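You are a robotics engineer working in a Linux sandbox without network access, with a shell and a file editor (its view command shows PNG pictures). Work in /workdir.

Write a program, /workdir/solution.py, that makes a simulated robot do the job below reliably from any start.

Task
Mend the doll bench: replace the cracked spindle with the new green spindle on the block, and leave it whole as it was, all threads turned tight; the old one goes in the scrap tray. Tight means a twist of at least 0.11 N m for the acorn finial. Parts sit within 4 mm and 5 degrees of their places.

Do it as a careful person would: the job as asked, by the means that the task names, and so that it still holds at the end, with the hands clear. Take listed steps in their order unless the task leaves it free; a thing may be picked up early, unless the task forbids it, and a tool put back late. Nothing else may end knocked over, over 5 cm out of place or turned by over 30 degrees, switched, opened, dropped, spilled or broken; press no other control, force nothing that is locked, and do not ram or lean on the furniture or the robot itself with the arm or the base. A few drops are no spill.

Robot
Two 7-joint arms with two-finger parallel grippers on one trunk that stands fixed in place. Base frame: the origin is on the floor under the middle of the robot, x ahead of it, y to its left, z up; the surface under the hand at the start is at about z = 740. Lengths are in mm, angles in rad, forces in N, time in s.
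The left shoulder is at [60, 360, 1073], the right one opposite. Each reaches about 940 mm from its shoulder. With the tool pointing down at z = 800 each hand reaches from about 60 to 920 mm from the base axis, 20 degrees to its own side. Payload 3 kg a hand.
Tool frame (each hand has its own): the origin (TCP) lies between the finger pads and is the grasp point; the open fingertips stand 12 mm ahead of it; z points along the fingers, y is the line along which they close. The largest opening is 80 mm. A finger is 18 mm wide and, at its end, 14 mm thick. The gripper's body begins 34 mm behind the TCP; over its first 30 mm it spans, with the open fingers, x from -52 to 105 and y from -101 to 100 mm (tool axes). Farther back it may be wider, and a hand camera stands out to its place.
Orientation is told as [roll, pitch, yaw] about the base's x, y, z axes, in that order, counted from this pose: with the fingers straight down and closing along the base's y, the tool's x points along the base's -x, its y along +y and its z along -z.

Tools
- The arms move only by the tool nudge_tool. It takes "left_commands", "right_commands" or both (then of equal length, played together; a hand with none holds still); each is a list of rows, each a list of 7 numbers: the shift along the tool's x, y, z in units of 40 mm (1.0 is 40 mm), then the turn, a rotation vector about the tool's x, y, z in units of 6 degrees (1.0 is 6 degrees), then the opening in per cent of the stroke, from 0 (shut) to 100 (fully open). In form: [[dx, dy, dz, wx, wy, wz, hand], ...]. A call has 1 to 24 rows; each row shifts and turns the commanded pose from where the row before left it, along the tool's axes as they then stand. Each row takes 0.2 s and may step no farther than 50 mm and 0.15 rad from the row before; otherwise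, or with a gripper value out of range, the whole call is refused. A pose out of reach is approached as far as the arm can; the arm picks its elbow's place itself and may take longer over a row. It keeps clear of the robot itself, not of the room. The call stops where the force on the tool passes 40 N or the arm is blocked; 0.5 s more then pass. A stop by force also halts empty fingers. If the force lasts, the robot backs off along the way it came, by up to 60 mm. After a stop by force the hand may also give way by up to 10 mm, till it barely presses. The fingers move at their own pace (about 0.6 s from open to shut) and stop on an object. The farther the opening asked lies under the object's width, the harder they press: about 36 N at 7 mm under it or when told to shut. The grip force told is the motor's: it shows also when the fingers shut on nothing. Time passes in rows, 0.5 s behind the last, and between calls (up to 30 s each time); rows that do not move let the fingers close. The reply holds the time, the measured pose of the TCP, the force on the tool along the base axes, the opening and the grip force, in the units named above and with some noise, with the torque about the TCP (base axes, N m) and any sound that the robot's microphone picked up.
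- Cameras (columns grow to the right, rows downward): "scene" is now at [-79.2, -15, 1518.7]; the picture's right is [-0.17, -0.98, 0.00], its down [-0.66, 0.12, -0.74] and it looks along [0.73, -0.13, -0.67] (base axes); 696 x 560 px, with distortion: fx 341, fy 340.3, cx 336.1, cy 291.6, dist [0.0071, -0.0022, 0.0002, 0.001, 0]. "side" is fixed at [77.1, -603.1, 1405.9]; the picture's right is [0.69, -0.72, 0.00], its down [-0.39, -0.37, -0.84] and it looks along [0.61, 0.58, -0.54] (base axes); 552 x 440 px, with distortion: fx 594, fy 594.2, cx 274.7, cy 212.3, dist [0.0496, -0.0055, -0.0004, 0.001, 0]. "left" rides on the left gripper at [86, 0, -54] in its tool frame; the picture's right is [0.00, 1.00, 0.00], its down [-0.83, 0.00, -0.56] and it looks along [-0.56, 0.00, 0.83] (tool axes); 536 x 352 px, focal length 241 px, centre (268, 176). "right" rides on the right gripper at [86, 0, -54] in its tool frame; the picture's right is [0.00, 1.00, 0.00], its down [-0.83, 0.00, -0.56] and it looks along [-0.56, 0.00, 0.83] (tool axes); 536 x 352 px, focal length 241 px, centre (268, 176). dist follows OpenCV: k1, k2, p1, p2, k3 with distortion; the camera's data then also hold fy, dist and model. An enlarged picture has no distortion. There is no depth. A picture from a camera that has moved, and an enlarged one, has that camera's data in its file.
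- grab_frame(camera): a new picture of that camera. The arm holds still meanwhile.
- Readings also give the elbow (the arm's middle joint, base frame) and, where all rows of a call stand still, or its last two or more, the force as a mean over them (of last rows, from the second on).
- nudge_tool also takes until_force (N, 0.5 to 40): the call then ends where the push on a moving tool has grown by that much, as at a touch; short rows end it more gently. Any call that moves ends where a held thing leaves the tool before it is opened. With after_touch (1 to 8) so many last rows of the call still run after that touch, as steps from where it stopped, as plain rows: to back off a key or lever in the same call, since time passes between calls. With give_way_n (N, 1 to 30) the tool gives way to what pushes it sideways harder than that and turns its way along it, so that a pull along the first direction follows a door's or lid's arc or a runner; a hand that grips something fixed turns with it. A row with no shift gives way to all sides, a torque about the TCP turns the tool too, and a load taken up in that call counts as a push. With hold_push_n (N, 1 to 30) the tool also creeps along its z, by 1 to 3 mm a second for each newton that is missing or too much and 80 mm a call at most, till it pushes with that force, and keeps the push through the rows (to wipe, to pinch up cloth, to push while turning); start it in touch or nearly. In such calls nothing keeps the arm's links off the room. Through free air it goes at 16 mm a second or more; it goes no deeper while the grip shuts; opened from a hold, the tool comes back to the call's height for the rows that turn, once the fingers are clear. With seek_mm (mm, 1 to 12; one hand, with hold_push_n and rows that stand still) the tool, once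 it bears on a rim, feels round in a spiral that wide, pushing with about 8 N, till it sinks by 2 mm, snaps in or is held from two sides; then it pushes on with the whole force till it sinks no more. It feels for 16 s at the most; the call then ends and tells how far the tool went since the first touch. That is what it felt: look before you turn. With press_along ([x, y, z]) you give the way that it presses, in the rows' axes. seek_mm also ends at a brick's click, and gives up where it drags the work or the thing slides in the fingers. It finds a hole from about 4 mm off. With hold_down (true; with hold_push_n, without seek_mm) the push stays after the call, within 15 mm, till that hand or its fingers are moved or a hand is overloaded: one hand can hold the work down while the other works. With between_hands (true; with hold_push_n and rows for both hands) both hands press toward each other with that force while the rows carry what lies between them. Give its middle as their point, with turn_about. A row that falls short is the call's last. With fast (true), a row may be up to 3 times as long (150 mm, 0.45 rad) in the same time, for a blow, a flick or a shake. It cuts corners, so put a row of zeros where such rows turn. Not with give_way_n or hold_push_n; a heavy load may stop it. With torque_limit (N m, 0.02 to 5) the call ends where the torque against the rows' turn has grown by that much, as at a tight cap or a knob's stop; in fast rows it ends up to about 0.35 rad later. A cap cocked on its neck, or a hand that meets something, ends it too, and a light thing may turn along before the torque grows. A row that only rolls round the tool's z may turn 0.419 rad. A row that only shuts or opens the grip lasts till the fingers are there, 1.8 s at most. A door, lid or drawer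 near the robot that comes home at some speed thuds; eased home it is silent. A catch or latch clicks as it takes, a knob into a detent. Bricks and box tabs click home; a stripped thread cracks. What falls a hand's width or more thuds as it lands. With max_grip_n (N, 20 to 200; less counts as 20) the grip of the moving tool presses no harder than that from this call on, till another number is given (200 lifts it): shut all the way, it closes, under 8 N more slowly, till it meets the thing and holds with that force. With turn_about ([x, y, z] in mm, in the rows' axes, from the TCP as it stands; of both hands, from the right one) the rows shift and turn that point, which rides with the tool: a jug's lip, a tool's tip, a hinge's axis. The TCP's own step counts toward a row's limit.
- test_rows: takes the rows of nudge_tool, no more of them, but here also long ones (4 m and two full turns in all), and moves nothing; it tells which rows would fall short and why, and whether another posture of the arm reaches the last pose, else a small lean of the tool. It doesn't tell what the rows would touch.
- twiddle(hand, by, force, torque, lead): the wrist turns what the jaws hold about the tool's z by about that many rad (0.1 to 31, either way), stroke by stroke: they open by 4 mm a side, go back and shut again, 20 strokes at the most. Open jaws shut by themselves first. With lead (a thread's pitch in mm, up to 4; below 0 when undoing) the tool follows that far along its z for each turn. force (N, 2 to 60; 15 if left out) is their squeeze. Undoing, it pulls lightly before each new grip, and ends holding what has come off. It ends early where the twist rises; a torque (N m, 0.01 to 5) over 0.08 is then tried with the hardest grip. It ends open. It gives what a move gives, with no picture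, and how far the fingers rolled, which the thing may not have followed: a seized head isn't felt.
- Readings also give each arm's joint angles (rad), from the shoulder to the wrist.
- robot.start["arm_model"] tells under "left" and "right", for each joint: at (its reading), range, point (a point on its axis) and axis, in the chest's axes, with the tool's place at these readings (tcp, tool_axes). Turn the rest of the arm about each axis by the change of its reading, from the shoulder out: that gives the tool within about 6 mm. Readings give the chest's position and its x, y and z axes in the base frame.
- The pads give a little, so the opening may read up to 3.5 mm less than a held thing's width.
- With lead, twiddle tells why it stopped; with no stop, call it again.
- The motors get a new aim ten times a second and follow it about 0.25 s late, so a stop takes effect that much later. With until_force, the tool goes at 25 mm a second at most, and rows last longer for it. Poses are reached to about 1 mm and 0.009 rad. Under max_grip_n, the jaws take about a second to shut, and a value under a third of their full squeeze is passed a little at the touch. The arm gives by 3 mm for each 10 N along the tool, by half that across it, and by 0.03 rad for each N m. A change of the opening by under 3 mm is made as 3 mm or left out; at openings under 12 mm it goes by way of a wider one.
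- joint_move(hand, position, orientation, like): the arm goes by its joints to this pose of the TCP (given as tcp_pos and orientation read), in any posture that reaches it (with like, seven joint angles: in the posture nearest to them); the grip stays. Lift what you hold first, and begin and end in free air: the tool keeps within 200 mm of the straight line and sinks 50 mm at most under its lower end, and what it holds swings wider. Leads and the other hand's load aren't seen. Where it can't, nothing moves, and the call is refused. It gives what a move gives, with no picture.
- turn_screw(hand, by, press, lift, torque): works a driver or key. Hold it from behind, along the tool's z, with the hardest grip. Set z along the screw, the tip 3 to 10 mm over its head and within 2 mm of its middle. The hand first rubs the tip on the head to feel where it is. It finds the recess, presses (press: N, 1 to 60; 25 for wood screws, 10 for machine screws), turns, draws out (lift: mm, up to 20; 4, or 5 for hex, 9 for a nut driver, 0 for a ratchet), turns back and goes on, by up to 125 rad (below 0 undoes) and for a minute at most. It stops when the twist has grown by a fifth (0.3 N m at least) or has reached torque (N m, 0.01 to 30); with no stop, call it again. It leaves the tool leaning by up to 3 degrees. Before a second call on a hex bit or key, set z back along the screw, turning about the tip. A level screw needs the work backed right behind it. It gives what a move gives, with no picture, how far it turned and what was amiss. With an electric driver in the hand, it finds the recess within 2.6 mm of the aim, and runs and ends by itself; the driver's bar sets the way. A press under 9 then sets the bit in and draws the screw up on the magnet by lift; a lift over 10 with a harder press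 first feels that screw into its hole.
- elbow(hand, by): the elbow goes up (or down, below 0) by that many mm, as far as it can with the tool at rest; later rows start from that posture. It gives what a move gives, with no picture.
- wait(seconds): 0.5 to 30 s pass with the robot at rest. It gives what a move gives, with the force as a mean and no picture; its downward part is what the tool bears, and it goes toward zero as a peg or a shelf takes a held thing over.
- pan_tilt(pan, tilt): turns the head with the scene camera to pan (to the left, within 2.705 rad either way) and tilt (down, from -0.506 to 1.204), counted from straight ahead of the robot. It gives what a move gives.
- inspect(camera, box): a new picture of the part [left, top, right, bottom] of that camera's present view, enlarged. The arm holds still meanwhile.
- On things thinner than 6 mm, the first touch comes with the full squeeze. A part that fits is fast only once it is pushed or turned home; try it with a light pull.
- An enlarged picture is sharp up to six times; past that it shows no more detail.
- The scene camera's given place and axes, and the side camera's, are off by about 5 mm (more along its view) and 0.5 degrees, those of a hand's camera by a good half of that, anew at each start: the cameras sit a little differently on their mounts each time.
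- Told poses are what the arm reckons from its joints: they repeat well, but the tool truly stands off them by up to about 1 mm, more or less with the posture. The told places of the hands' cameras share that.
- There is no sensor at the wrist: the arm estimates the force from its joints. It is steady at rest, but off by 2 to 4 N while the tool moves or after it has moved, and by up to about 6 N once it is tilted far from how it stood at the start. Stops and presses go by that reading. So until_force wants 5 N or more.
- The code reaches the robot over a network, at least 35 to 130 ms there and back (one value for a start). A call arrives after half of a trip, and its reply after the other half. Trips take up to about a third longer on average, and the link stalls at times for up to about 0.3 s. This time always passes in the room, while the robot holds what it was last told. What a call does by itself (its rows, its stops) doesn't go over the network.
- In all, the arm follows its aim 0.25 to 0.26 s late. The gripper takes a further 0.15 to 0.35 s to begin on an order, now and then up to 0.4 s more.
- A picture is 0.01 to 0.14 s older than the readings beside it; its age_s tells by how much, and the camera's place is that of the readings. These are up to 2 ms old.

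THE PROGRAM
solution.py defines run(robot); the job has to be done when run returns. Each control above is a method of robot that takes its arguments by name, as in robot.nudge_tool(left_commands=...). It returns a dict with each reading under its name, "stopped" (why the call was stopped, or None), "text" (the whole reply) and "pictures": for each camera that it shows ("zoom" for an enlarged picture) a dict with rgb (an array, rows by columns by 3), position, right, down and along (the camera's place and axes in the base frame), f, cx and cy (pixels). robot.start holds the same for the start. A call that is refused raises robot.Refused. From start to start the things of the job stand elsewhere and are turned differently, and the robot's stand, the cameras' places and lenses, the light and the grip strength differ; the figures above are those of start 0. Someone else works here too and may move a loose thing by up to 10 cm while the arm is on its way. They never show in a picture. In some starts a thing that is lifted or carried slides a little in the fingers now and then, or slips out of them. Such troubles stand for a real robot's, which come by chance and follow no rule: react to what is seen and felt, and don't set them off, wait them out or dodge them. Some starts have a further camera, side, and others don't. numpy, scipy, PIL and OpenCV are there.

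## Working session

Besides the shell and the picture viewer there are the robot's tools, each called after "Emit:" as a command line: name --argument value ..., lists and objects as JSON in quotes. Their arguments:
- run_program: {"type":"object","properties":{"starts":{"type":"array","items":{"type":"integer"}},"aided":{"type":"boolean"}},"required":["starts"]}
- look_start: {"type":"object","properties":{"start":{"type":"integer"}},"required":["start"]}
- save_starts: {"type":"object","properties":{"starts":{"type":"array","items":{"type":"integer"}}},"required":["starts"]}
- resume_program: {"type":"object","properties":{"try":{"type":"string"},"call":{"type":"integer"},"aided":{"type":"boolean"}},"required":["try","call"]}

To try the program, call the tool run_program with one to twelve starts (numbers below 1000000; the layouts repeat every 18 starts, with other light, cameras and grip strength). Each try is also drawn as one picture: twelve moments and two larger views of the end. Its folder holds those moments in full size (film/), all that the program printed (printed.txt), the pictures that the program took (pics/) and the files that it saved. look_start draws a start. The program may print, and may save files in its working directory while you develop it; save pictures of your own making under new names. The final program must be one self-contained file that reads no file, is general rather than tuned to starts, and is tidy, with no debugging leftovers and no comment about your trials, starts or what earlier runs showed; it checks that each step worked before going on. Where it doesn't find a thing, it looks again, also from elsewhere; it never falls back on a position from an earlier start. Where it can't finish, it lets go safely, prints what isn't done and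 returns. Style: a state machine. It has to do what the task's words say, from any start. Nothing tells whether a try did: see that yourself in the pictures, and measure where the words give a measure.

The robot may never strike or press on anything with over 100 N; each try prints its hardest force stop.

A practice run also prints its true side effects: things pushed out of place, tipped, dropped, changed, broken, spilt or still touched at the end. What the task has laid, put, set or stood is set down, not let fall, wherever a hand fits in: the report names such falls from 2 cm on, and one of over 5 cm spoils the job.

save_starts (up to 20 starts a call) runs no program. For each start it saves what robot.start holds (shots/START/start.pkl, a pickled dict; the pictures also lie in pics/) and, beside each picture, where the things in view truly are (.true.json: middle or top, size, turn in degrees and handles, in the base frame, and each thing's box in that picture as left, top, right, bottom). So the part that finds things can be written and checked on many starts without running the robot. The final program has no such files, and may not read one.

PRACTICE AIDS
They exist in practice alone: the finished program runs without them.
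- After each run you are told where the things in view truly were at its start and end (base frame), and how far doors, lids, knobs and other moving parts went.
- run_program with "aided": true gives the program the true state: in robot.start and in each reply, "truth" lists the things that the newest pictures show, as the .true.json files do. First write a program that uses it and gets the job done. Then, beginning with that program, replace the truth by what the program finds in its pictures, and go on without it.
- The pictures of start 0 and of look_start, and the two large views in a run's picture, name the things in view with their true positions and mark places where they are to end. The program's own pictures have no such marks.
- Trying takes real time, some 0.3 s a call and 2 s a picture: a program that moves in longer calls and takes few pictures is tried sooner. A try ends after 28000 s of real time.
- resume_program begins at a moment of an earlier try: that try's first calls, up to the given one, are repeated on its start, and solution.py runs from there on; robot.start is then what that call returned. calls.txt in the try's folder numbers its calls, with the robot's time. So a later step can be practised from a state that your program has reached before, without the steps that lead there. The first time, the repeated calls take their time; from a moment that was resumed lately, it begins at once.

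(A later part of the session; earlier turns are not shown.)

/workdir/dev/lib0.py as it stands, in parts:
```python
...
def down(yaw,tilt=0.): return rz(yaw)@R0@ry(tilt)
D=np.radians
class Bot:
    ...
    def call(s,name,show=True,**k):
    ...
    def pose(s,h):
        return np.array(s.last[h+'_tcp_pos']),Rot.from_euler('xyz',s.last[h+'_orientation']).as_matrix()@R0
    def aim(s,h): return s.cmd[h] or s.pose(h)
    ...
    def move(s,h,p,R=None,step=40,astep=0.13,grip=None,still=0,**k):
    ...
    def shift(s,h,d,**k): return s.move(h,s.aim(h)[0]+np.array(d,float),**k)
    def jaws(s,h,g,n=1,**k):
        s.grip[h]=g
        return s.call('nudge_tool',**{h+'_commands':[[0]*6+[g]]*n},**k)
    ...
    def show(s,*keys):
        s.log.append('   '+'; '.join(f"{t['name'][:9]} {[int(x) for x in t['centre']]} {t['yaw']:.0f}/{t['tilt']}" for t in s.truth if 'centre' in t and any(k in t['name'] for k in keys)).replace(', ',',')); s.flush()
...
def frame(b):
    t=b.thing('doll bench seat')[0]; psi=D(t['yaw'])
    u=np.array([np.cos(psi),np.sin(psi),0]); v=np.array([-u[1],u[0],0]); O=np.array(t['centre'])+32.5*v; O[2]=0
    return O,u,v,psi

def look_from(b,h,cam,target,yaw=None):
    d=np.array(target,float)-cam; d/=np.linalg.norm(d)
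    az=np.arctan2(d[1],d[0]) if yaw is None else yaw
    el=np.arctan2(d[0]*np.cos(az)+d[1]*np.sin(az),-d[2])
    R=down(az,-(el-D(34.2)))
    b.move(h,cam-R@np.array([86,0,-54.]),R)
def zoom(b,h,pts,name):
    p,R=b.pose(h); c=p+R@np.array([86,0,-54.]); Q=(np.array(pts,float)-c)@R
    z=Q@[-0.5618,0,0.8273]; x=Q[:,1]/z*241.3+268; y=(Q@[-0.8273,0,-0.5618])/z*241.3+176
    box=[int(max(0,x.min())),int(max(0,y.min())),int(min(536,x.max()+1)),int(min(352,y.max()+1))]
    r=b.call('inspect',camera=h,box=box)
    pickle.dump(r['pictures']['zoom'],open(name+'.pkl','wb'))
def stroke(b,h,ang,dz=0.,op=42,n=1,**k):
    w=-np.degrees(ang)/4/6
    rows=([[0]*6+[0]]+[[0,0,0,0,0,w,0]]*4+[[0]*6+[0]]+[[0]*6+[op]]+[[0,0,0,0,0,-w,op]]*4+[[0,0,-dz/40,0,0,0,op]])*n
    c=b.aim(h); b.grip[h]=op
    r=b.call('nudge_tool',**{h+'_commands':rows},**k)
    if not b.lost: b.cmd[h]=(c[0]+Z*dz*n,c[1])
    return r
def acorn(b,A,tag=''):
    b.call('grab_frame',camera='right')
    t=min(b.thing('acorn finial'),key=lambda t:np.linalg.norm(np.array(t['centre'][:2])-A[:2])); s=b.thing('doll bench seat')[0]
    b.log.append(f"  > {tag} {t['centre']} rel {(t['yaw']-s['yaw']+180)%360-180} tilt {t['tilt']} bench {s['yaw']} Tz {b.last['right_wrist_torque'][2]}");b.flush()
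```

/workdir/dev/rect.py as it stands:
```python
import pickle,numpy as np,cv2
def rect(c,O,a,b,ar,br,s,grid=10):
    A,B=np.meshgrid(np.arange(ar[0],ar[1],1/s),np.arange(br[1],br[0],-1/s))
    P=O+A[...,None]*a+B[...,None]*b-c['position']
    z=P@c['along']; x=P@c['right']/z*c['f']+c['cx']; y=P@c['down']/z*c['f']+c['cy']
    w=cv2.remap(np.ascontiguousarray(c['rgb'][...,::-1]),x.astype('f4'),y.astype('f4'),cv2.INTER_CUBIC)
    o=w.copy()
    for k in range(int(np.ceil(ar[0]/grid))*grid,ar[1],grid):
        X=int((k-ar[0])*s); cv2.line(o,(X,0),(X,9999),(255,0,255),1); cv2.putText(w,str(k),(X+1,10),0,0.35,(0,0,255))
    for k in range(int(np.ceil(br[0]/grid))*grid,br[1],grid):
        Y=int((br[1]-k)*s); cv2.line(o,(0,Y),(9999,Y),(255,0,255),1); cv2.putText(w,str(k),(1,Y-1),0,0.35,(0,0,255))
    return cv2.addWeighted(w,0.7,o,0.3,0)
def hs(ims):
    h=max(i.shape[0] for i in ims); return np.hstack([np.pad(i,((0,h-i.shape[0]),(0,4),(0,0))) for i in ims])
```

```bash
cd /workdir; R=$(ls -d runs/* | tail -1); grep '>' $R/log.txt | sed 's/\[.*\]//; s/tilt 0//; s/np.float64//;s/  */ /g'; grep -v '>' $R/log.txt | grep -v '  $' | cut -c1-250
```

```text
 > (40, (39.9), 16.8) rel 20.0 bench -121.0 Tz 0.14
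 > (30, (29.9), 16.6) rel 10.0 bench -121.0 Tz 0.18
 > (20, (20.3), 16.5) rel 3.0 bench -121.0 Tz 0.41
 > (10, (10.2), 18.3) rel -5.0 bench -121.0 Tz 0.42
 > (0, (0.2), 18.1) rel -9.0 bench -121.0 Tz 0.54
 > (-10, (-9.9), 19.6) rel -9.0 bench -121.0 Tz 0.32
 > (-20, (-19.9), 18.0) rel -9.0 bench -121.0 Tz 0.16
 > (-30, (-29.6), 16.4) rel -10.0 bench -121.0 Tz 0.36
 > (-42, (-41.7), 22.7) rel -13.0 bench -121.0 Tz 0.25
 > (30, (30.1), 16.9) rel -13.0 bench -121.0 Tz 0.18
 > (15, (15.1), 20.3) rel -14.0 bench -121.0 Tz 0.08
 > (0, (0.2), 20.0) rel -14.0 bench -121.0 Tz 0.28
 > (-20, (-20.1), 21.2) rel -14.0 bench -121.0 Tz 0.29
 > (-40, (-39.6), 20.1) rel -14.0 bench -121.0 Tz 0.31
 > (30, (30.7), 43.3) rel -18.0 bench -121.0 Tz 0.33
 > (15, (15.3), 43.1) rel -18.0 bench -121.0 Tz 0.09
 > (0, (0.2), 43.2) rel -19.0 bench -121.0 Tz 0.38
 > (-20, (-19.6), 43.1) rel -28.0 bench -121.0 Tz 0.39
 > (-40, (-40.0), 43.2) rel -28.0 bench -121.0 Tz 0.26
 > (30, (30.4), 43.2) rel -28.0 bench -121.0 Tz 0.52
 > (15, (15.2), 42.6) rel -28.0 bench -121.0 Tz 0.41
 > (0, (0.1), 42.9) rel -28.0 bench -121.0 Tz 0.36
 > (-20, (-19.5), 42.9) rel -29.0 bench -121.0 Tz 0.64
 > (-40, (-40.0), 42.7) rel -29.0 bench -121.0 Tz 0.22
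3 nudge l 5.8 [572.1,-48.8,830.3] [0.0,-0.782,-0.698] F [-0.9,1.0,0.6] Tz -0.07 w 24.4 0.0 stopped in row 6 (left hand): the force on the tool changed by as much 
```

```bash
cd /workdir; cat >> dev/lib0.py <<'E'
def long_stroke(b,h,ang,dz=0.,op=38,n=1,**k):
    m=int(np.ceil(abs(ang)/0.41)); w=-np.degrees(ang)/m/6
    c=b.aim(h); b.grip[h]=op
    for i in range(n):
        b.call('nudge_tool',**{h+'_commands':[[0]*6+[0]]+[[0,0,0,0,0,w,0]]*m+[[0]*6+[0]]+[[0]*6+[op]]},**k)
        if b.lost: return
        b.call('nudge_tool',**{h+'_commands':[[0,0,-dz/40/m,0,0,-w,op]]*m})
    b.cmd[h]=(c[0]+Z*dz*n,c[1])
def spin(b,h,yaw_from,yaw_to):
    p=b.aim(h)[0]; m=int(np.ceil(abs(yaw_to-yaw_from)/0.41)); w=-np.degrees(yaw_to-yaw_from)/m/6
    b.call('nudge_tool',**{h+'_commands':[[0,0,0,0,0,w,b.grip[h]]]*m}); b.cmd[h]=(p,down(yaw_to))
def shot(b,name,h='right',box=None):
    r=b.call('inspect',camera=h,box=box) if box else b.call('grab_frame',camera=h)
    pic=r['pictures']['zoom' if box else h]
    pickle.dump(dict(pic,truth=b.truth,pose=b.pose(h) if h!='scene' else None),open(name+'.pkl','wb'))
E
cat > dev/e8.py <<'E'
def run(robot):
    b=Bot(robot); h='right'
    O,u,v,psi=frame(b)
    b.move('left',[400,450,1200])
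    for s,park in((1,[660,-280]),(-1,[600,-310])):
        O,u,v,psi=frame(b); th=psi+np.pi; A=O+88*s*u
        b.move(h,A+1010*Z,down(th-D(42)),grip=42)
        b.move(h,A+948*Z)
        stroke(b,h,D(84),max_grip_n=20)
        b.move(h,A+956*Z,grip=38)
        y0=np.arctan2(A[1]+360,A[0]-60)-D(90)
        spin(b,h,th-D(42),y0)
        for i in range(3):
            long_stroke(b,h,D(270),dz=0.3,n=3); acorn(b,A,i)
        spin(b,h,y0,th)
        b.move(h,A+953*Z,down(th)); b.jaws(h,0); shot(b,f'acorn_grip{s}')
        b.move(h,A+965*Z,step=3); b.move(h,A+1000*Z); shot(b,f'acorn_up{s}'); b.show('seat','acorn')
        b.move(h,[*park,1000]); b.move(h,[*park,762]); b.move(h,[*park,752],step=1.5,until_force=5)
        b.jaws(h,50); b.move(h,[*park,800]); shot(b,f'acorn_parked{s}'); b.move(h,[*park,1010]); shot(b,f'over{s}'); b.show('seat','acorn')
    O,u,v,psi=frame(b); th=psi+np.pi
    for nm,zg,z0,park in(('crest',938,913,[465,80]),('rail',915,901,[470,-340])):
        b.move(h,O+1000*Z,down(th),grip=50); b.move(h,O+zg*Z); shot(b,nm+'_pre'); b.jaws(h,0,max_grip_n=200)
        for k in range(3): b.shift(h,[0,0,4],step=2)
        b.move(h,O+(zg+46)*Z,step=4); shot(b,nm+'_up'); b.show('seat','crest','rail','spindle')
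        b.move(h,O+1010*Z); b.move(h,[*park,1010],down(D(90))); zt=740+zg-z0
        b.move(h,[*park,zt+6]); b.move(h,[*park,zt-4],step=1.5,until_force=5)
        b.jaws(h,50); b.move(h,[*park,850]); shot(b,nm+'_parked'); b.move(h,[*park,1010]); b.show('seat','crest','rail')
    look_from(b,h,O+17*u-150*v+1090*Z,O+17*u+860*Z); shot(b,'bare_top')
    zoom(b,h,[O+35*u+890*Z,O+105*u+948*Z],'bare_zoom')
    b.call('inspect',camera='scene',box=[320,240,400,320])
E
cat dev/lib0.py dev/e8.py > solution.py
```

```text
(no output)
```

Emit:
run_program --starts '[9]' --aided true

```text
start 9: the program ran to its end; ended at 239 s after 121 calls; force stops 1, the hardest at 64 N; side effects: none; picture: runs/012_start9/film.png
truly, at the start (base frame, mm): doll bench seat middle [558.0, -110.0, 841.0], turned -121.0 degrees; green spindle middle [612.0, -83.0, 857.0], turned -121.0 degrees; green spindle middle [595.0, -112.0, 857.0], turned -121.0 degrees; green spindle middle [588.0, -417.0, 806.0], turned -102.0 degrees; green spindle middle [560.0, -170.0, 857.0], turned -121.0 degrees; spindle rail middle [586.0, -127.0, 907.0], turned -121.0 degrees; yellow crest board middle [586.0, -127.0, 933.0], turned -121.0 degrees; acorn finial middle [631.0, -51.0, 946.0], turned -121.0 degrees; acorn finial middle [541.0, -202.0, 946.0], turned -121.0 degrees; cracked spindle middle [577.0, -141.0, 857.0], turned -121.0 degrees; doll scrap top [625.0, 142.0, 744.0], turned -80.0 degrees; scrap tray middle [625.0, 142.0, 756.0], turned -80.0 degrees
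truly, at the end (base frame, mm): doll bench seat middle [557.0, -114.0, 841.0], turned -115.0 degrees; green spindle middle [608.0, -81.0, 857.0], turned -115.0 degrees; green spindle middle [593.0, -112.0, 857.0], turned -115.0 degrees; green spindle middle [588.0, -417.0, 806.0], turned -102.0 degrees; green spindle middle [565.0, -174.0, 857.0], turned -115.0 degrees; spindle rail middle [469.0, -340.0, 746.0], turned -90.0 degrees; yellow crest board middle [465.0, 80.0, 760.0], turned -90.0 degrees; acorn finial middle [599.0, -311.0, 756.0], turned -124.0 degrees; acorn finial middle [693.0, -284.0, 751.0], turned -85.0 degrees; cracked spindle middle [579.0, -143.0, 857.0], turned -115.0 degrees; doll scrap top [625.0, 142.0, 744.0], turned -80.0 degrees; leaflet middle [816.0, -201.0, 873.0], turned -96.0 degrees; scrap tray middle [625.0, 142.0, 756.0], turned -80.0 degrees; block middle [582.0, -444.0, 752.0], turned -102.0 degrees
truly, parts that move: kit box inner wall turns from 90 (shut) to 0 (open) degrees: -0 at the start, -0 to -0 on the way, -0 at the end
```

```bash
cd /workdir; R=$(ls -d runs/* | tail -1); echo $R; grep '>\|stopped\|^   ' $R/log.txt | cut -c1-230; grep -A6 'w 1[2-7]\.. 4\|w 2[01]\.. 4' $R/log.txt | awk '{print $1,$5,$8,$12}' | head -24; tail -1 $R/calls.txt
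```

```text
runs/012_start9
  > 0 [540.0, -202.0, 949.0] rel 172.0 tilt 0 bench -119.0 Tz 0.21
  > 1 [540.0, -202.0, 951.0] rel -98.0 tilt 0 bench -119.0 Tz 0.09
  > 2 [540.0, -202.0, 952.0] rel -8.0 tilt 0 bench -118.0 Tz -0.01
   doll benc [553,-109,841] -118/0; acorn fin [623,-47,946] -118/0; acorn fin [540,-202,1000] -126/0
36 nudge r 90.7 [663.2,-279.8,786.9] [-0.019,-0.004,1.025] F [0.7,0.0,0.0] Tz 0.07 w 23.1 20.9 stopped in row 6 (right hand): the force on the tool passed its limit  ['the right forearm leant on something,up to 55 N','stops so far
37 nudge r 92.4 [668.2,-279.5,789.0] [-0.035,-0.016,1.023] F [0.2,0.7,0.0] Tz 0.05 w 23.1 21.3 stopped in row 6 (right hand): the arm was blocked (forearm on somethi ['the right forearm leant on something,up to 46 N','hardest pres
   doll benc [553,-109,841] -118/0; acorn fin [624,-47,946] -118/0; acorn fin [693,-284,751] -85/110
  > 0 [620.0, -45.0, 949.0] rel 172.0 tilt 0 bench -116.0 Tz 0.23
  > 1 [622.0, -47.0, 951.0] rel -99.0 tilt 0 bench -115.0 Tz 0.21
  > 2 [623.0, -47.0, 952.0] rel -8.0 tilt 0 bench -115.0 Tz 0.04
   doll benc [557,-114,841] -115/0; acorn fin [623,-48,1000] -124/0; acorn fin [693,-284,751] -85/110
78 nudge r 187.4 [598.8,-311.2,752.5] [0.004,0.002,1.079] F [0.6,1.0,1.5] Tz 0.46 w 23.1 21.3 stopped in row 6 (right hand): the force on the tool changed by as muc ['hardest press of base,trunk or arm so far: 45 N','stops so far:
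   doll benc [557,-114,841] -115/0; acorn fin [599,-311,756] -124/0; acorn fin [693,-284,751] -85/110
   doll benc [557,-114,841] -115/0; green spi [608,-81,857] -115/0; green spi [593,-112,857] -115/0; green spi [588,-417,806] -102/0; green spi [565,-174,857] -115/0; spindle r [586,-127,907] -115/0; yellow cr [587,-128,979] -115/
96 nudge r 208.8 [465.1,79.5,765.4] [-0.004,-0.002,1.574] F [0.0,-0.3,0.6] Tz 0.28 w 16.8 42.9 stopped in row 7 (right hand): the force on the tool changed by as muc ['hardest press of base,trunk or arm so far: 45 N','stops so far
   doll benc [557,-114,841] -115/0; spindle r [586,-127,907] -115/0; yellow cr [465,80,760] -90/0
   doll benc [557,-114,841] -115/0; green spi [608,-81,857] -115/0; green spi [593,-112,857] -115/0; green spi [588,-417,806] -102/0; green spi [565,-174,857] -115/0; spindle r [587,-127,953] -115/0; yellow cr [465,80,760] -90/0; 
113 nudge r 231.1 [469.4,-339.0,754.4] [0.004,0.002,1.569] F [-0.9,-1.1,0.3] Tz 0.09 w 21.0 42.7 stopped in row 7 (right hand): the force on the tool changed by as muc ['hardest press of base,trunk or arm so far: 45 N','stops so f
   doll benc [557,-114,841] -115/0; spindle r [469,-340,746] -90/0; yellow cr [465,80,760] -90/0
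87 [586.0,-127.6,938.6] [-0.7,0.0,0.2] 16.8
88 [586.7,-127.9,942.5] [-1.7,1.2,-1.2] 16.8
89 [586.4,-127.7,946.1] [0.1,-0.3,-2.2] 16.8
90 [586.0,-127.8,950.4] [0.3,0.0,-1.1] 16.8
91 [586.4,-128.1,984.9] [0.0,0.9,-1.4] 16.8
doll green -115/0; -115/0;
93 [586.3,-128.3,1010.9] [0.8,0.1,-1.0] 16.8
94 [464.0,79.7,1010.3] [-0.3,-1.2,-0.7] 16.8
95 [464.9,80.0,772.3] [-0.8,-0.5,-0.3] 16.8
96 [465.1,79.5,765.4] [0.0,-0.3,0.6] 16.8
97 [465.1,79.5,765.3] [0.1,-0.2,0.3] 39.9
98 [464.3,80.0,850.4] [-0.5,0.3,-0.6] 39.9
100 [465.2,80.4,1010.6] [0.1,0.8,0.8] 39.9
doll spindle -115/0; -90/0
101 [586.6,-126.6,1000.0] [-0.5,1.2,0.9] 39.9
102 [586.8,-126.3,915.3] [-0.7,0.0,0.2] 39.9
104 [586.7,-126.3,915.4] [-0.8,0.0,0.3] 21.0
105 [586.7,-126.3,919.1] [-0.4,1.2,-0.9] 21.0
106 [586.6,-126.1,923.7] [-0.4,0.8,-1.3] 21.0
107 [586.5,-126.3,927.0] [-0.5,0.4,0.0] 21.0
108 [587.0,-126.4,961.5] [-0.8,1.1,-1.3] 21.0
doll green -115/0; -115/0;
110 [586.1,-126.7,1010.6] [0.0,0.4,-0.4] 21.0
111 [469.7,-338.2,1011.3] [-0.8,0.6,0.2] 21.0
121 239.4 s inspect
```

```bash
cd /workdir; python3 - <<'E'
import sys; sys.path.insert(0,'dev')
from rect import *
R='runs/012_start9/'; L=lambda n:pickle.load(open(R+n+'.pkl','rb'))
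import glob
ims=[L(n)['rgb'][...,::-1] for n in('acorn_up-1','crest_up','rail_up','rail_parked','bare_zoom')]
ims.append(cv2.resize(cv2.imread(sorted(glob.glob(R+'pics/*zoom.png'))[-1]),(536,433))[40:392])
cv2.imwrite('/tmp/a.png',np.vstack([np.hstack(ims[:3]),np.hstack(ims[3:])]))
E
```

```text
(no output)
```

View /tmp/a.png

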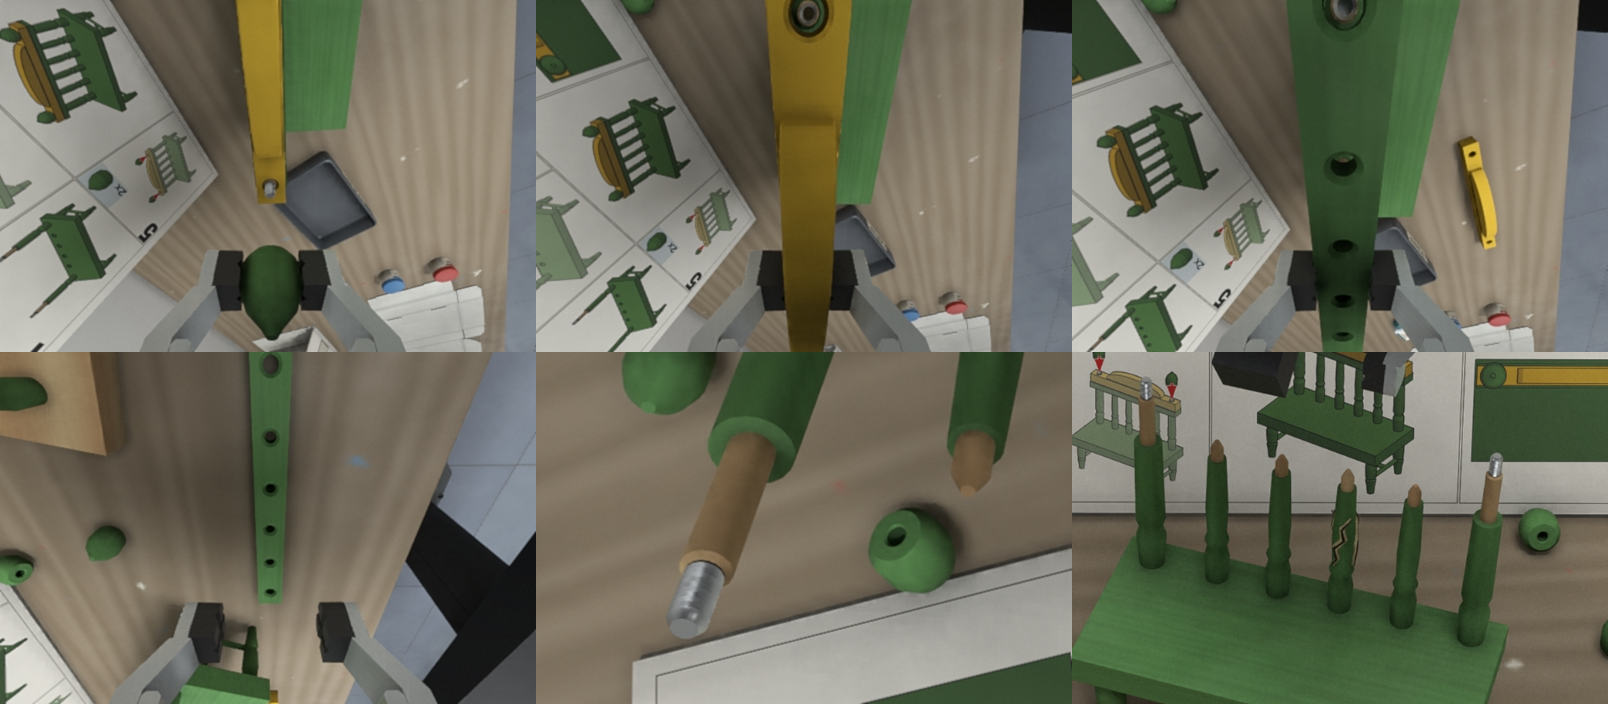

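```bash
cd /workdir
cat > dev/e9.py <<'E'
def run(robot):
    b=Bot(robot); h='right'
    b.call('grab_frame',camera='right'); b.call('grab_frame',camera='scene')
    O,u,v,psi=frame(b); th=psi+np.pi
    C=O+17*u
    b.move(h,C+1000*Z,down(th),grip=35); b.move(h,C+892*Z); shot(b,'sp_pre'); b.jaws(h,0,max_grip_n=20)
    for k in range(3): b.shift(h,[0,0,5],step=2)
    b.move(h,C+960*Z); shot(b,'sp_up'); b.show('seat','crack')
    b.move(h,C+1060*Z); shot(b,'sp_up2')
    # pivot: foot toward the camera side (tool +x)
    F=np.array([470,150,744.]); d=np.array([0,-1,0.]); yaw=D(90); L=87
    F=np.array([520,-50+130,744.])
    a0=D(35); tcp=lambda a:F-d*L*np.sin(a)+Z*L*np.cos(a)
    b.move(h,tcp(a0)+Z*240,down(yaw,a0)); b.move(h,tcp(a0)+Z*10); b.move(h,tcp(a0)-Z*2,step=3)
    for a,t in((45,30),(55,22),(65,15),(75,8),(83,0)):
        b.move(h,tcp(D(a))-Z*2,down(yaw,D(t)),step=5)
    shot(b,'sp_piv'); b.show('crack')
    b.shift(h,[0,0,80]); shot(b,'sp_piv_up'); b.show('crack')
    T=np.array([625,142,0.]); ty=D(-80); e=np.array([np.cos(ty),np.sin(ty),0])
    b.move(h,T-35*e+850*Z,down(ty+np.pi)); b.move(h,T-35*e+760*Z,step=10); b.jaws(h,30); b.shift(h,[0,0,100]); shot(b,'tray'); b.show('crack','tray')
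    b.move(h,T+1050*Z)
    S=np.array([588,-417,0.])
    b.move(h,S+1050*Z,down(D(20))); b.move(h,S+900*Z); shot(b,'new_over'); b.move(h,S+841*Z,grip=35); b.jaws(h,0,max_grip_n=200)
    for k in range(3): b.shift(h,[0,0,5],step=2)
    b.move(h,S+900*Z); shot(b,'new_up'); shot(b,'new_up_zoom',box=[218,140,318,300]); b.show('block','green sp')
    b.move(h,S+1070*Z); b.move(h,C+1070*Z,down(th)); b.move(h,C+915*Z); shot(b,'new_pre'); shot(b,'new_pre_zoom',box=[218,120,318,220])
    b.move(h,C+888*Z,step=2,until_force=6); b.jaws(h,35); b.move(h,C+1000*Z); shot(b,'new_in'); b.show('seat','green sp')
    for nm,zg,z0,park in(('rail',915,901,[469.4,-339.5]),('crest',938,913,[465,80])):
        b.move(h,[*park,1030],down(D(90)),grip=50); zt=740+zg-z0
        b.move(h,[*park,zt]); b.jaws(h,0); b.move(h,[*park,1030]); b.move(h,O+1030*Z,down(th))
        b.move(h,O+(zg+46)*Z); shot(b,nm+'_pre2'); b.move(h,O+(zg-4)*Z,step=2,until_force=8); b.jaws(h,50); b.move(h,O+1030*Z); shot(b,nm+'_on'); b.show('seat','crest','rail')
    P=np.array([599,-311,0]); A=O+88*u
    b.move(h,P+1030*Z); b.move(h,P+880*Z); shot(b,'ac_over')
E
cat dev/lib0.py dev/e9.py > solution.py
```

```text
(no output)
```

Emit:
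resume_program --try "runs/012_start9" --call 121 --aided true

```text
start 9: the program ran to its end; ended at 341 s after 77 calls; force stops 12, the hardest at 77 N; side effects: none; picture: runs/013_start9/film.png
truly, at the start (base frame, mm): doll bench seat middle [558.0, -110.0, 841.0], turned -121.0 degrees; green spindle middle [612.0, -83.0, 857.0], turned -121.0 degrees; green spindle middle [595.0, -112.0, 857.0], turned -121.0 degrees; green spindle middle [588.0, -417.0, 806.0], turned -102.0 degrees; green spindle middle [560.0, -170.0, 857.0], turned -121.0 degrees; spindle rail middle [586.0, -127.0, 907.0], turned -121.0 degrees; yellow crest board middle [586.0, -127.0, 933.0], turned -121.0 degrees; acorn finial middle [631.0, -51.0, 946.0], turned -121.0 degrees; acorn finial middle [541.0, -202.0, 946.0], turned -121.0 degrees; cracked spindle middle [577.0, -141.0, 857.0], turned -121.0 degrees; doll scrap top [625.0, 142.0, 744.0], turned -80.0 degrees; scrap tray middle [625.0, 142.0, 756.0], turned -80.0 degrees
truly, at the end (base frame, mm): 
truly, parts that move: kit box inner wall turns from 90 (shut) to 0 (open) degrees: -0 at the start, -0 to -0 on the way, -0 at the end
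```

```bash
cd /workdir; R=$(ls -d runs/* | tail -1); echo $R; grep 'stopped\|^   \|reach' $R/log.txt | cut -c1-200; awk '$12>15 && $1~/^[0-9]/{printf "%s %s %s| ", $1,$5,$8}' $R/log.txt; tail -1 $R/calls.txt
```

```text
runs/013_start9
   doll benc [556,-112,907] -115/2; cracked s [579,-142,925] -115/0
15 nudge r 256.9 [520.7,129.3,903.7] [0.001,0.607,1.571] F [-1.0,0.6,-3.4] Tz 0.04 w 9.7 18.3 stopped in row 6 (right hand): the force on the tool passed its limit  ['hardest press of base,trunk or ar
16 nudge r 259.7 [524.8,134.9,895.7] [-0.021,0.548,1.555] F [0.1,1.1,0.0] Tz 0.26 w 9.9 19.0 stopped in row 12 (right hand): the force on the tool passed its limit ['hardest press of base,trunk or arm
17 nudge r 261.3 [526.9,138.9,891.7] [-0.033,0.508,1.546] F [-0.4,-1.1,0.3] Tz 0.32 w 0.4 0.0 stopped in row 5 (right hand): the held thing left the tool; the comma ['hardest press of base,trunk or ar
18 nudge r 263.0 [531.4,141.7,889.1] [-0.045,0.452,1.541] F [-0.2,1.5,2.0] Tz 0.32 w 0.4 0.1 stopped in row 6 (right hand): the force on the tool passed its limit  ['hardest press of base,trunk or arm
19 nudge r 264.6 [534.7,143.4,888.3] [-0.047,0.426,1.539] F [0.0,-0.5,3.4] Tz 0.24 w 0.4 0.1 stopped in row 6 (right hand): the force on the tool passed its limit  ['hardest press of base,trunk or arm
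20 nudge r 266.1 [537.4,144.9,887.5] [-0.045,0.387,1.539] F [-0.2,1.4,3.2] Tz 0.23 w 0.4 0.2 stopped in row 6 (right hand): the force on the tool passed its limit  ['hardest press of base,trunk or arm
21 nudge r 267.7 [540.5,147.4,887.1] [-0.045,0.327,1.539] F [-0.1,0.2,5.3] Tz 0.24 w 0.4 0.1 stopped in row 6 (right hand): the force on the tool passed its limit  ['hardest press of base,trunk or arm
   cracked s [530,125,865] -96/6
   cracked s [525,127,867] -95/5
25 nudge r 271.1 [616.5,174.7,877.4] [0.028,0.016,1.747] F [-0.2,1.1,0.5] Tz 0.28 w 0.4 0.1 stopped in row 4 (right hand): the force on the tool passed its limit  ['hardest press of base,trunk or arm 
26 nudge r 272.6 [624.6,173.1,866.6] [0.063,0.0,1.747] F [0.2,-0.4,2.0] Tz 0.02 w 0.4 0.1 stopped in row 6 (right hand): the force on the tool passed its limit  ['hardest press of base,trunk or arm so
   cracked s [550,116,855] -95/17; scrap tra [625,142,756] -80/0
   green spi [558,183,854] -96/18; green spi [555,151,854] -96/18; green spi [587,-417,866] -102/0; green spi [547,82,854] -96/17; block [582,-444,752] -102/0
   doll benc [517,136,848] -96/18; green spi [558,183,854] -96/18; green spi [555,151,854] -96/18; green spi [579,-145,794] -57/0; green spi [547,82,854] -96/17
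52 nudge r 304.9 [468.4,-338.8,752.5] [0.003,-0.002,1.569] F [-1.3,0.7,1.7] Tz 0.23 w 39.9 0.1 stopped in row 7 (right hand): the force on the tool passed its limit  ['hardest press of base,trunk or a
   doll benc [517,136,848] -96/18; spindle r [528,-172,746] -98/180; yellow cr [463,90,760] -87/0
64 nudge r 323.9 [465.8,82.9,845.7] [-0.007,0.0,1.573] F [-2.7,-1.4,4.2] Tz 0.1 w 39.9 0.0 stopped in row 7 (right hand): the force on the tool passed its limit  ['hardest press of base,trunk or arm s
65 nudge r 325.0 [466.1,83.7,849.8] [-0.021,-0.004,1.572] F [0.9,-0.5,1.1] Tz 0.19 w 1.1 0.1 stopped in row 1 (right hand): the force on the tool passed its limit  ['hardest press of base,trunk or arm
   doll benc [517,136,848] -96/18; spindle r [528,-172,746] -98/180; yellow cr [463,90,760] -87/0
3 [578.4,-143.4,1000.0] [-1.1,-0.2,0.0]| 4 [577.5,-143.0,892.2] [0.0,0.6,0.3]| 27 [625.5,173.6,866.9] [1.0,0.4,3.7]| 28 [624.9,173.1,966.3] [0.3,0.4,0.0]| 30 [624.0,141.1,1049.0] [-0.7,-0.3,-0.6]| 31 [586.7,-418.0,1048.6] [-0.9,1.1,-0.1]| 32 [587.6,-417.2,898.4] [-0.2,-0.2,1.1]| 34 [588.0,-416.9,839.0] [-0.5,-0.6,-0.9]| 48 [578.4,-144.0,887.3] [0.1,0.4,0.0]| 49 [577.9,-144.3,999.0] [0.2,0.1,-1.9]| 51 [468.2,-339.8,1028.6] [0.5,0.3,0.0]| 52 [468.4,-338.8,752.5] [-1.3,0.7,1.7]| 53 [468.4,-338.8,752.6] [-0.5,0.0,0.4]| 54 [468.7,-339.5,1029.4] [-0.2,0.6,-1.8]| 55 [586.2,-127.6,1029.6] [-0.6,-0.7,0.1]| 56 [585.6,-127.9,961.2] [0.4,0.5,-0.1]| 58 [586.1,-127.6,912.8] [0.0,0.0,0.3]| 59 [586.0,-127.5,910.7] [-0.7,0.5,0.5]| 60 [586.1,-127.5,910.7] [-0.6,0.5,0.7]| 61 [586.0,-127.9,1030.2] [-0.6,-0.7,-0.6]| 63 [463.7,79.8,1028.9] [0.6,-0.2,-1.3]| 64 [465.8,82.9,845.7] [-2.7,-1.4,4.2]| 72 [586.6,-127.4,933.8] [-0.2,-0.4,0.9]| 73 [586.2,-127.0,1029.5] [0.1,-0.3,0.0]| 75 [599.0,-311.2,1030.5] [0.2,0.2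,-0.2]| 76 [598.9,-310.1,879.4] [-1.1,-0.3,-0.5]| 198 341.2 s grab_frame
```

```bash
cd /workdir; head -12 runs/013_start9/log.txt | cut -c1-100 | tail -8
cat > dev/e10.py <<'E'
def run(robot):
    b=Bot(robot); h='right'
    b.call('grab_frame',camera='right'); b.call('grab_frame',camera='scene')
    O,u,v,psi=frame(b); th=psi+np.pi
    C=O+17*u
    b.move(h,C+1000*Z,down(th),grip=35); b.move(h,C+892*Z); b.jaws(h,0,max_grip_n=200)
    for k,a in enumerate((30,-30,30,-30,0)): 
        b.move(h,C+(892+1.5*(k+1))*Z,down(th+D(a)))
    b.call('grab_frame',camera='scene'); b.show('seat','crack')
    b.move(h,C+892*Z); b.jaws(h,35); b.move(h,C+1100*Z)
    b.call('grab_frame',camera='scene'); b.show('seat','crack')
    O,u,v,psi=frame(b); th=psi+np.pi; C=O+17*u
    P=O+0*u-28*v; az=psi+D(90); Rl=down(az,D(-60))
    b.move('left',P+950*Z-120*v,Rl,grip=30)
    b.move('left',P+845*Z-60*v); b.move('left',P+845*Z)
    b.shift('left',[0,0,-30],step=3,until_force=6)
    b.jaws('left',30,3,hold_push_n=28,hold_down=True,press_along=(Rl.T@-Z).tolist())
    b.log.append(str(b.last['left_joint angles']))
    b.move(h,C+1000*Z,down(th+D(35)),grip=30); b.move(h,C+892*Z,step=20); b.jaws(h,0)
    for k in range(9): b.shift(h,[0,0,2],still=2)
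    b.call('grab_frame',camera='scene'); b.show('seat','crack')
    for k in range(11): b.shift(h,[0,0,-2.2],still=2)
    b.call('grab_frame',camera='scene'); b.show('seat','crack')
    for k in range(8): b.shift(h,[0,0,3],still=2)
    b.call('grab_frame',camera='scene'); b.show('seat','crack')
E
cat dev/lib0.py dev/e10.py > solution.py
```

```text
8 nudge r 249.2 [578.0,-143.6,902.4] [-0.004,0.0,1.134] F [0.0,0.2,-3.2] Tz 0.17 w 9.9 23.4  ['harde
9 nudge r 250.3 [578.1,-143.7,907.2] [-0.004,0.0,1.134] F [-0.8,-1.1,-3.7] Tz 0.18 w 9.9 23.1  ['har
10 nudge r 251.2 [578.6,-142.9,959.8] [0.004,0.003,1.135] F [-0.7,0.1,-3.3] Tz 0.33 w 9.9 23.1  ['ha
   doll benc [556,-112,907] -115/2; cracked s [579,-142,925] -115/0
12 nudge r 252.5 [578.1,-144.1,1059.7] [0.004,0.003,1.133] F [-0.3,0.7,-2.9] Tz 0.26 w 9.9 22.9  ['h
14 nudge r 255.3 [520.4,129.1,1056.0] [0.004,0.606,1.573] F [-0.1,-0.2,-3.2] Tz 0.23 w 9.9 23.4  ['h
15 nudge r 256.9 [520.7,129.3,903.7] [0.001,0.607,1.571] F [-1.0,0.6,-3.4] Tz 0.04 w 9.7 18.3 stoppe
16 nudge r 259.7 [524.8,134.9,895.7] [-0.021,0.548,1.555] F [0.1,1.1,0.0] Tz 0.26 w 9.9 19.0 stopped
```

Emit:
resume_program --try "runs/012_start9" --call 121 --aided true

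```text
start 9: the program ran to its end; ended at 310 s after 54 calls; force stops 0; side effects: doll seat is still touched; doll cracked is still touched; picture: runs/014_start9/film.png
truly, at the start (base frame, mm): doll bench seat middle [558.0, -110.0, 841.0], turned -121.0 degrees; green spindle middle [612.0, -83.0, 857.0], turned -121.0 degrees; green spindle middle [595.0, -112.0, 857.0], turned -121.0 degrees; green spindle middle [588.0, -417.0, 806.0], turned -102.0 degrees; green spindle middle [560.0, -170.0, 857.0], turned -121.0 degrees; spindle rail middle [586.0, -127.0, 907.0], turned -121.0 degrees; yellow crest board middle [586.0, -127.0, 933.0], turned -121.0 degrees; acorn finial middle [631.0, -51.0, 946.0], turned -121.0 degrees; acorn finial middle [541.0, -202.0, 946.0], turned -121.0 degrees; cracked spindle middle [577.0, -141.0, 857.0], turned -121.0 degrees; doll scrap top [625.0, 142.0, 744.0], turned -80.0 degrees; scrap tray middle [625.0, 142.0, 756.0], turned -80.0 degrees
truly, at the end (base frame, mm): doll bench seat middle [561.0, -111.0, 841.0], turned -125.0 degrees; green spindle middle [617.0, -88.0, 857.0], turned -125.0 degrees; green spindle middle [598.0, -116.0, 857.0], turned -125.0 degrees; green spindle middle [588.0, -417.0, 806.0], turned -102.0 degrees; green spindle middle [558.0, -171.0, 857.0], turned -125.0 degrees; spindle rail middle [469.0, -340.0, 746.0], turned -90.0 degrees; yellow crest board middle [465.0, 80.0, 760.0], turned -90.0 degrees; acorn finial middle [599.0, -311.0, 756.0], turned -124.0 degrees; acorn finial middle [693.0, -284.0, 751.0], turned -85.0 degrees; cracked spindle middle [578.0, -143.0, 874.0], turned -117.0 degrees; doll scrap top [625.0, 142.0, 744.0], turned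 -80.0 degrees; leaflet middle [816.0, -201.0, 873.0], turned -96.0 degrees; scrap tray middle [625.0, 142.0, 756.0], turned -80.0 degrees; block middle [582.0, -444.0, 752.0], turned -102.0 degrees
```

```bash
cd /workdir; R=$(ls -d runs/* | tail -1); echo $R; awk '/^[0-9]/{split($5,p,","); split($8,f,","); printf "%s%s z%s Fz%s %s| ", $1,$3,p[3],f[3],$14; next}{print "\n"$0}' $R/log.txt
```

```text
runs/014_start9
3r z999.7] Fz0.1] ['hardest| 4r z892.5] Fz0.3] ['hardest| 5r z892.0] Fz0.8] ['hardest| 6r z892.8] Fz-0.1] ['hardest| 7r z894.2] Fz-3.0] ['hardest| 8r z895.6] Fz-3.4] ['hardest| 9r z897.8] Fz-3.4] ['hardest| 10r z899.1] Fz-3.7] ['hardest| 
   doll benc [561,-109,846] -125/3; cracked s [579,-143,865] -115/0
12r z893.3] Fz-0.9] ['hardest| 13r z893.2] Fz0.2] ['hardest| 14r z1101.3] Fz0.0] ['hardest| 
   doll benc [562,-111,841] -125/0; cracked s [580,-143,858] -115/1
16l z951.0] Fz-0.8] ['hardest| 17l z844.9] Fz-0.1] ['hardest| 18l z844.9] Fz0.4] ['hardest| 19l z830.6] Fz0.8] stopped| 20l z830.3] Fz25.2] ['hardest| 
[-1.18, -1.55, 1.925, 1.864, 2.794, 0.501, -1.358]
21r z1001.1] Fz0.9] ['hardest| 22r z893.6] Fz1.4] ['hardest| 23r z892.9] Fz0.6] ['hardest| 24r z892.9] Fz-4.5] ['hardest| 25r z892.9] Fz-9.4] ['hardest| 26r z893.0] Fz-13.4] ['hardest| 27r z893.7] Fz-15.8] ['hardest| 28r z895.8] Fz-15.4] ['hardest| 29r z897.5] Fz-14.4] ['hardest| 30r z899.3] Fz-14.1] ['hardest| 31r z901.5] Fz-15.4] ['hardest| 32r z911.4] Fz0.0] ['hardest| 
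   doll benc [561,-111,841] -125/0; cracked s [578,-143,876] -116/1
34r z908.8] Fz-0.1] ['hardest| 35r z907.2] Fz1.2] ['hardest| 36r z904.5] Fz0.4] ['hardest| 37r z903.5] Fz3.7] ['hardest| 38r z903.2] Fz7.1] ['hardest| 39r z901.8] Fz9.7] ['hardest| 40r z900.8] Fz12.3] ['hardest| 41r z899.5] Fz14.9] ['hardest| 42r z898.7] Fz16.4] ['hardest| 43r z896.8] Fz16.4] ['hardest| 44r z894.5] Fz16.2] ['hardest| 
   doll benc [561,-111,841] -125/0; cracked s [578,-143,859] -116/0
46r z894.4] Fz10.1] ['hardest| 47r z894.4] Fz4.1] ['hardest| 48r z894.5] Fz-3.3] ['hardest| 49r z894.6] Fz-9.6] ['hardest| 50r z895.5] Fz-13.9] ['hardest| 51r z898.1] Fz-14.5] ['hardest| 52r z907.0] Fz0.3] ['hardest| 53r z910.1] Fz-1.1] ['hardest| 
   doll benc [561,-111,841] -125/0; cracked s [578,-143,874] -117/1
```

```bash
cd /workdir
cat > dev/e11.py <<'E'
def run(robot):
    b=Bot(robot); h='right'; b.grip[h]=0
    b.shift(h,[0,0,60]); shot(b,'sp_up'); b.shift(h,[0,0,120])
    b.shift('left',[0,0,15]); O,u,v,psi=frame(b); th=psi+np.pi; C=O+17*u
    b.shift('left',-70*v); b.shift('left',[-60,150,200])
    b.call('joint_move',hand='left',position=[350,520,1200],orientation=[0,0,0],like=[0,-0.6,0,2.3,0,1.3,0])
    b.log.append(str(b.last['left_joint angles']))
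    F=np.array([540,290,744.]); d=np.array([1.,0,0]); yaw=D(179); L=87
    a0=D(35); tcp=lambda a:F-d*L*np.sin(a)+Z*L*np.cos(a)
    b.move(h,tcp(a0)+Z*240,down(yaw,a0)); b.move(h,tcp(a0)+Z*10); b.move(h,tcp(a0)-Z*2,step=3,max_grip_n=20)
    for a,t in((45,30),(55,22),(65,15),(75,8),(83,0)):
        b.move(h,tcp(D(a))-Z*2,down(yaw,D(t)),step=5)
    shot(b,'sp_piv'); b.show('crack')
    b.shift(h,[0,0,80]); shot(b,'sp_piv_up'); b.show('crack')
    T=np.array([625,142,0.]); ty=D(-80); e=np.array([np.cos(ty),np.sin(ty),0])
    b.move(h,T-35*e+900*Z,down(ty+np.pi)); b.move(h,T-35*e+760*Z,step=10); b.jaws(h,30); b.shift(h,[0,0,100]); shot(b,'tray'); b.show('crack','tray')
    b.move(h,T+1050*Z)
    S=np.array([587.6,-417.3,0.])
    b.move(h,S+1050*Z,down(D(20)),grip=35); b.move(h,S+900*Z); shot(b,'new_over'); b.move(h,S+841*Z); b.jaws(h,0,max_grip_n=200)
    b.shift(h,[0,0,15],step=4)
    b.move(h,S+900*Z); shot(b,'new_up'); shot(b,'new_up_zoom',box=[218,140,318,300])
    C=np.array([578.7,-143,0])
    b.move(h,S+1070*Z); b.move(h,C+1070*Z,down(th)); b.move(h,C+915*Z); shot(b,'new_pre'); shot(b,'new_pre_zoom',box=[218,120,318,220])
    b.move(h,C+903*Z,step=3)
    for k in range(7): b.shift(h,[0,0,-3])
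    b.jaws(h,35); b.move(h,C+1000*Z); shot(b,'new_in'); b.show('seat','green sp')
    O=C-17*u
    for nm,zg,z0,park in(('rail',915,901,[469.4,-339.5]),('crest',938,913,[465,80])):
        b.move(h,[*park,1030],down(D(90)),grip=50); zt=740+zg-z0
        b.move(h,[*park,zt]); b.jaws(h,0); b.move(h,[*park,1030]); b.move(h,O+1030*Z,down(th))
        b.move(h,O+(zg+46)*Z); shot(b,nm+'_pre2'); b.move(h,O+(zg-4)*Z,step=2,until_force=8); b.jaws(h,50); b.move(h,O+1030*Z); shot(b,nm+'_on'); b.show('seat','crest','rail')
    P=np.array([599,-311,0]); A=O+88*u
    b.move(h,P+1030*Z,down(D(62))); b.move(h,P+820*Z); shot(b,'ac_over'); b.move(h,P+756*Z); b.jaws(h,0,max_grip_n=20); b.move(h,P+1030*Z)
    b.move(h,A+1030*Z,down(th)); b.move(h,A+985*Z); shot(b,'ac_pre'); b.move(h,A+962*Z)
    for k in range(6): b.shift(h,[0,0,-2])
    b.jaws(h,38); b.move(h,A+957*Z); acorn(b,A)
    y0=np.arctan2(A[1]+360,A[0]-60)+D(180); spin(b,h,th,y0)
    for i in range(3): long_stroke(b,h,D(-270)); acorn(b,A,i)
E
cat dev/lib0.py dev/e11.py > solution.py; tail -1 runs/014_start9/calls.txt
```

```text
175 309.6 s grab_frame
```

Emit:
resume_program --try "runs/014_start9" --call 175 --aided true

```text
start 9: the program ran to its end; ended at 452 s after 101 calls; force stops 0; side effects: none; picture: runs/015_start9/film.png
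truly, at the start (base frame, mm): doll bench seat middle [558.0, -110.0, 841.0], turned -121.0 degrees; green spindle middle [612.0, -83.0, 857.0], turned -121.0 degrees; green spindle middle [595.0, -112.0, 857.0], turned -121.0 degrees; green spindle middle [588.0, -417.0, 806.0], turned -102.0 degrees; green spindle middle [560.0, -170.0, 857.0], turned -121.0 degrees; spindle rail middle [586.0, -127.0, 907.0], turned -121.0 degrees; yellow crest board middle [586.0, -127.0, 933.0], turned -121.0 degrees; acorn finial middle [631.0, -51.0, 946.0], turned -121.0 degrees; acorn finial middle [541.0, -202.0, 946.0], turned -121.0 degrees; cracked spindle middle [577.0, -141.0, 857.0], turned -121.0 degrees; doll scrap top [625.0, 142.0, 744.0], turned -80.0 degrees; scrap tray middle [625.0, 142.0, 756.0], turned -80.0 degrees
truly, at the end (base frame, mm): doll bench seat middle [562.0, -111.0, 841.0], turned -125.0 degrees; green spindle middle [618.0, -88.0, 857.0], turned -125.0 degrees; green spindle middle [599.0, -116.0, 857.0], turned -125.0 degrees; green spindle middle [579.0, -143.0, 857.0], turned -67.0 degrees; green spindle middle [559.0, -171.0, 857.0], turned -125.0 degrees; spindle rail middle [589.0, -129.0, 907.0], turned -125.0 degrees; yellow crest board middle [589.0, -129.0, 933.0], turned -125.0 degrees; acorn finial middle [538.0, -201.0, 950.0], turned 134.0 degrees; acorn finial middle [693.0, -284.0, 751.0], turned -85.0 degrees; cracked spindle middle [623.0, 149.0, 750.0], turned -173.0 degrees; doll scrap top [626.0, 142.0, 744.0], turned -80.0 degrees; leaflet middle [816.0, -201.0, 873.0], turned -96.0 degrees; block middle [582.0, -445.0, 752.0], turned -102.0 degrees; scrap tray middle [626.0, 142.0, 756.0], turned -80.0 degrees
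truly, parts that move: kit box inner wall turns from 90 (shut) to 0 (open) degrees: -0 at the start, -0 to -0 on the way, -0 at the end
```

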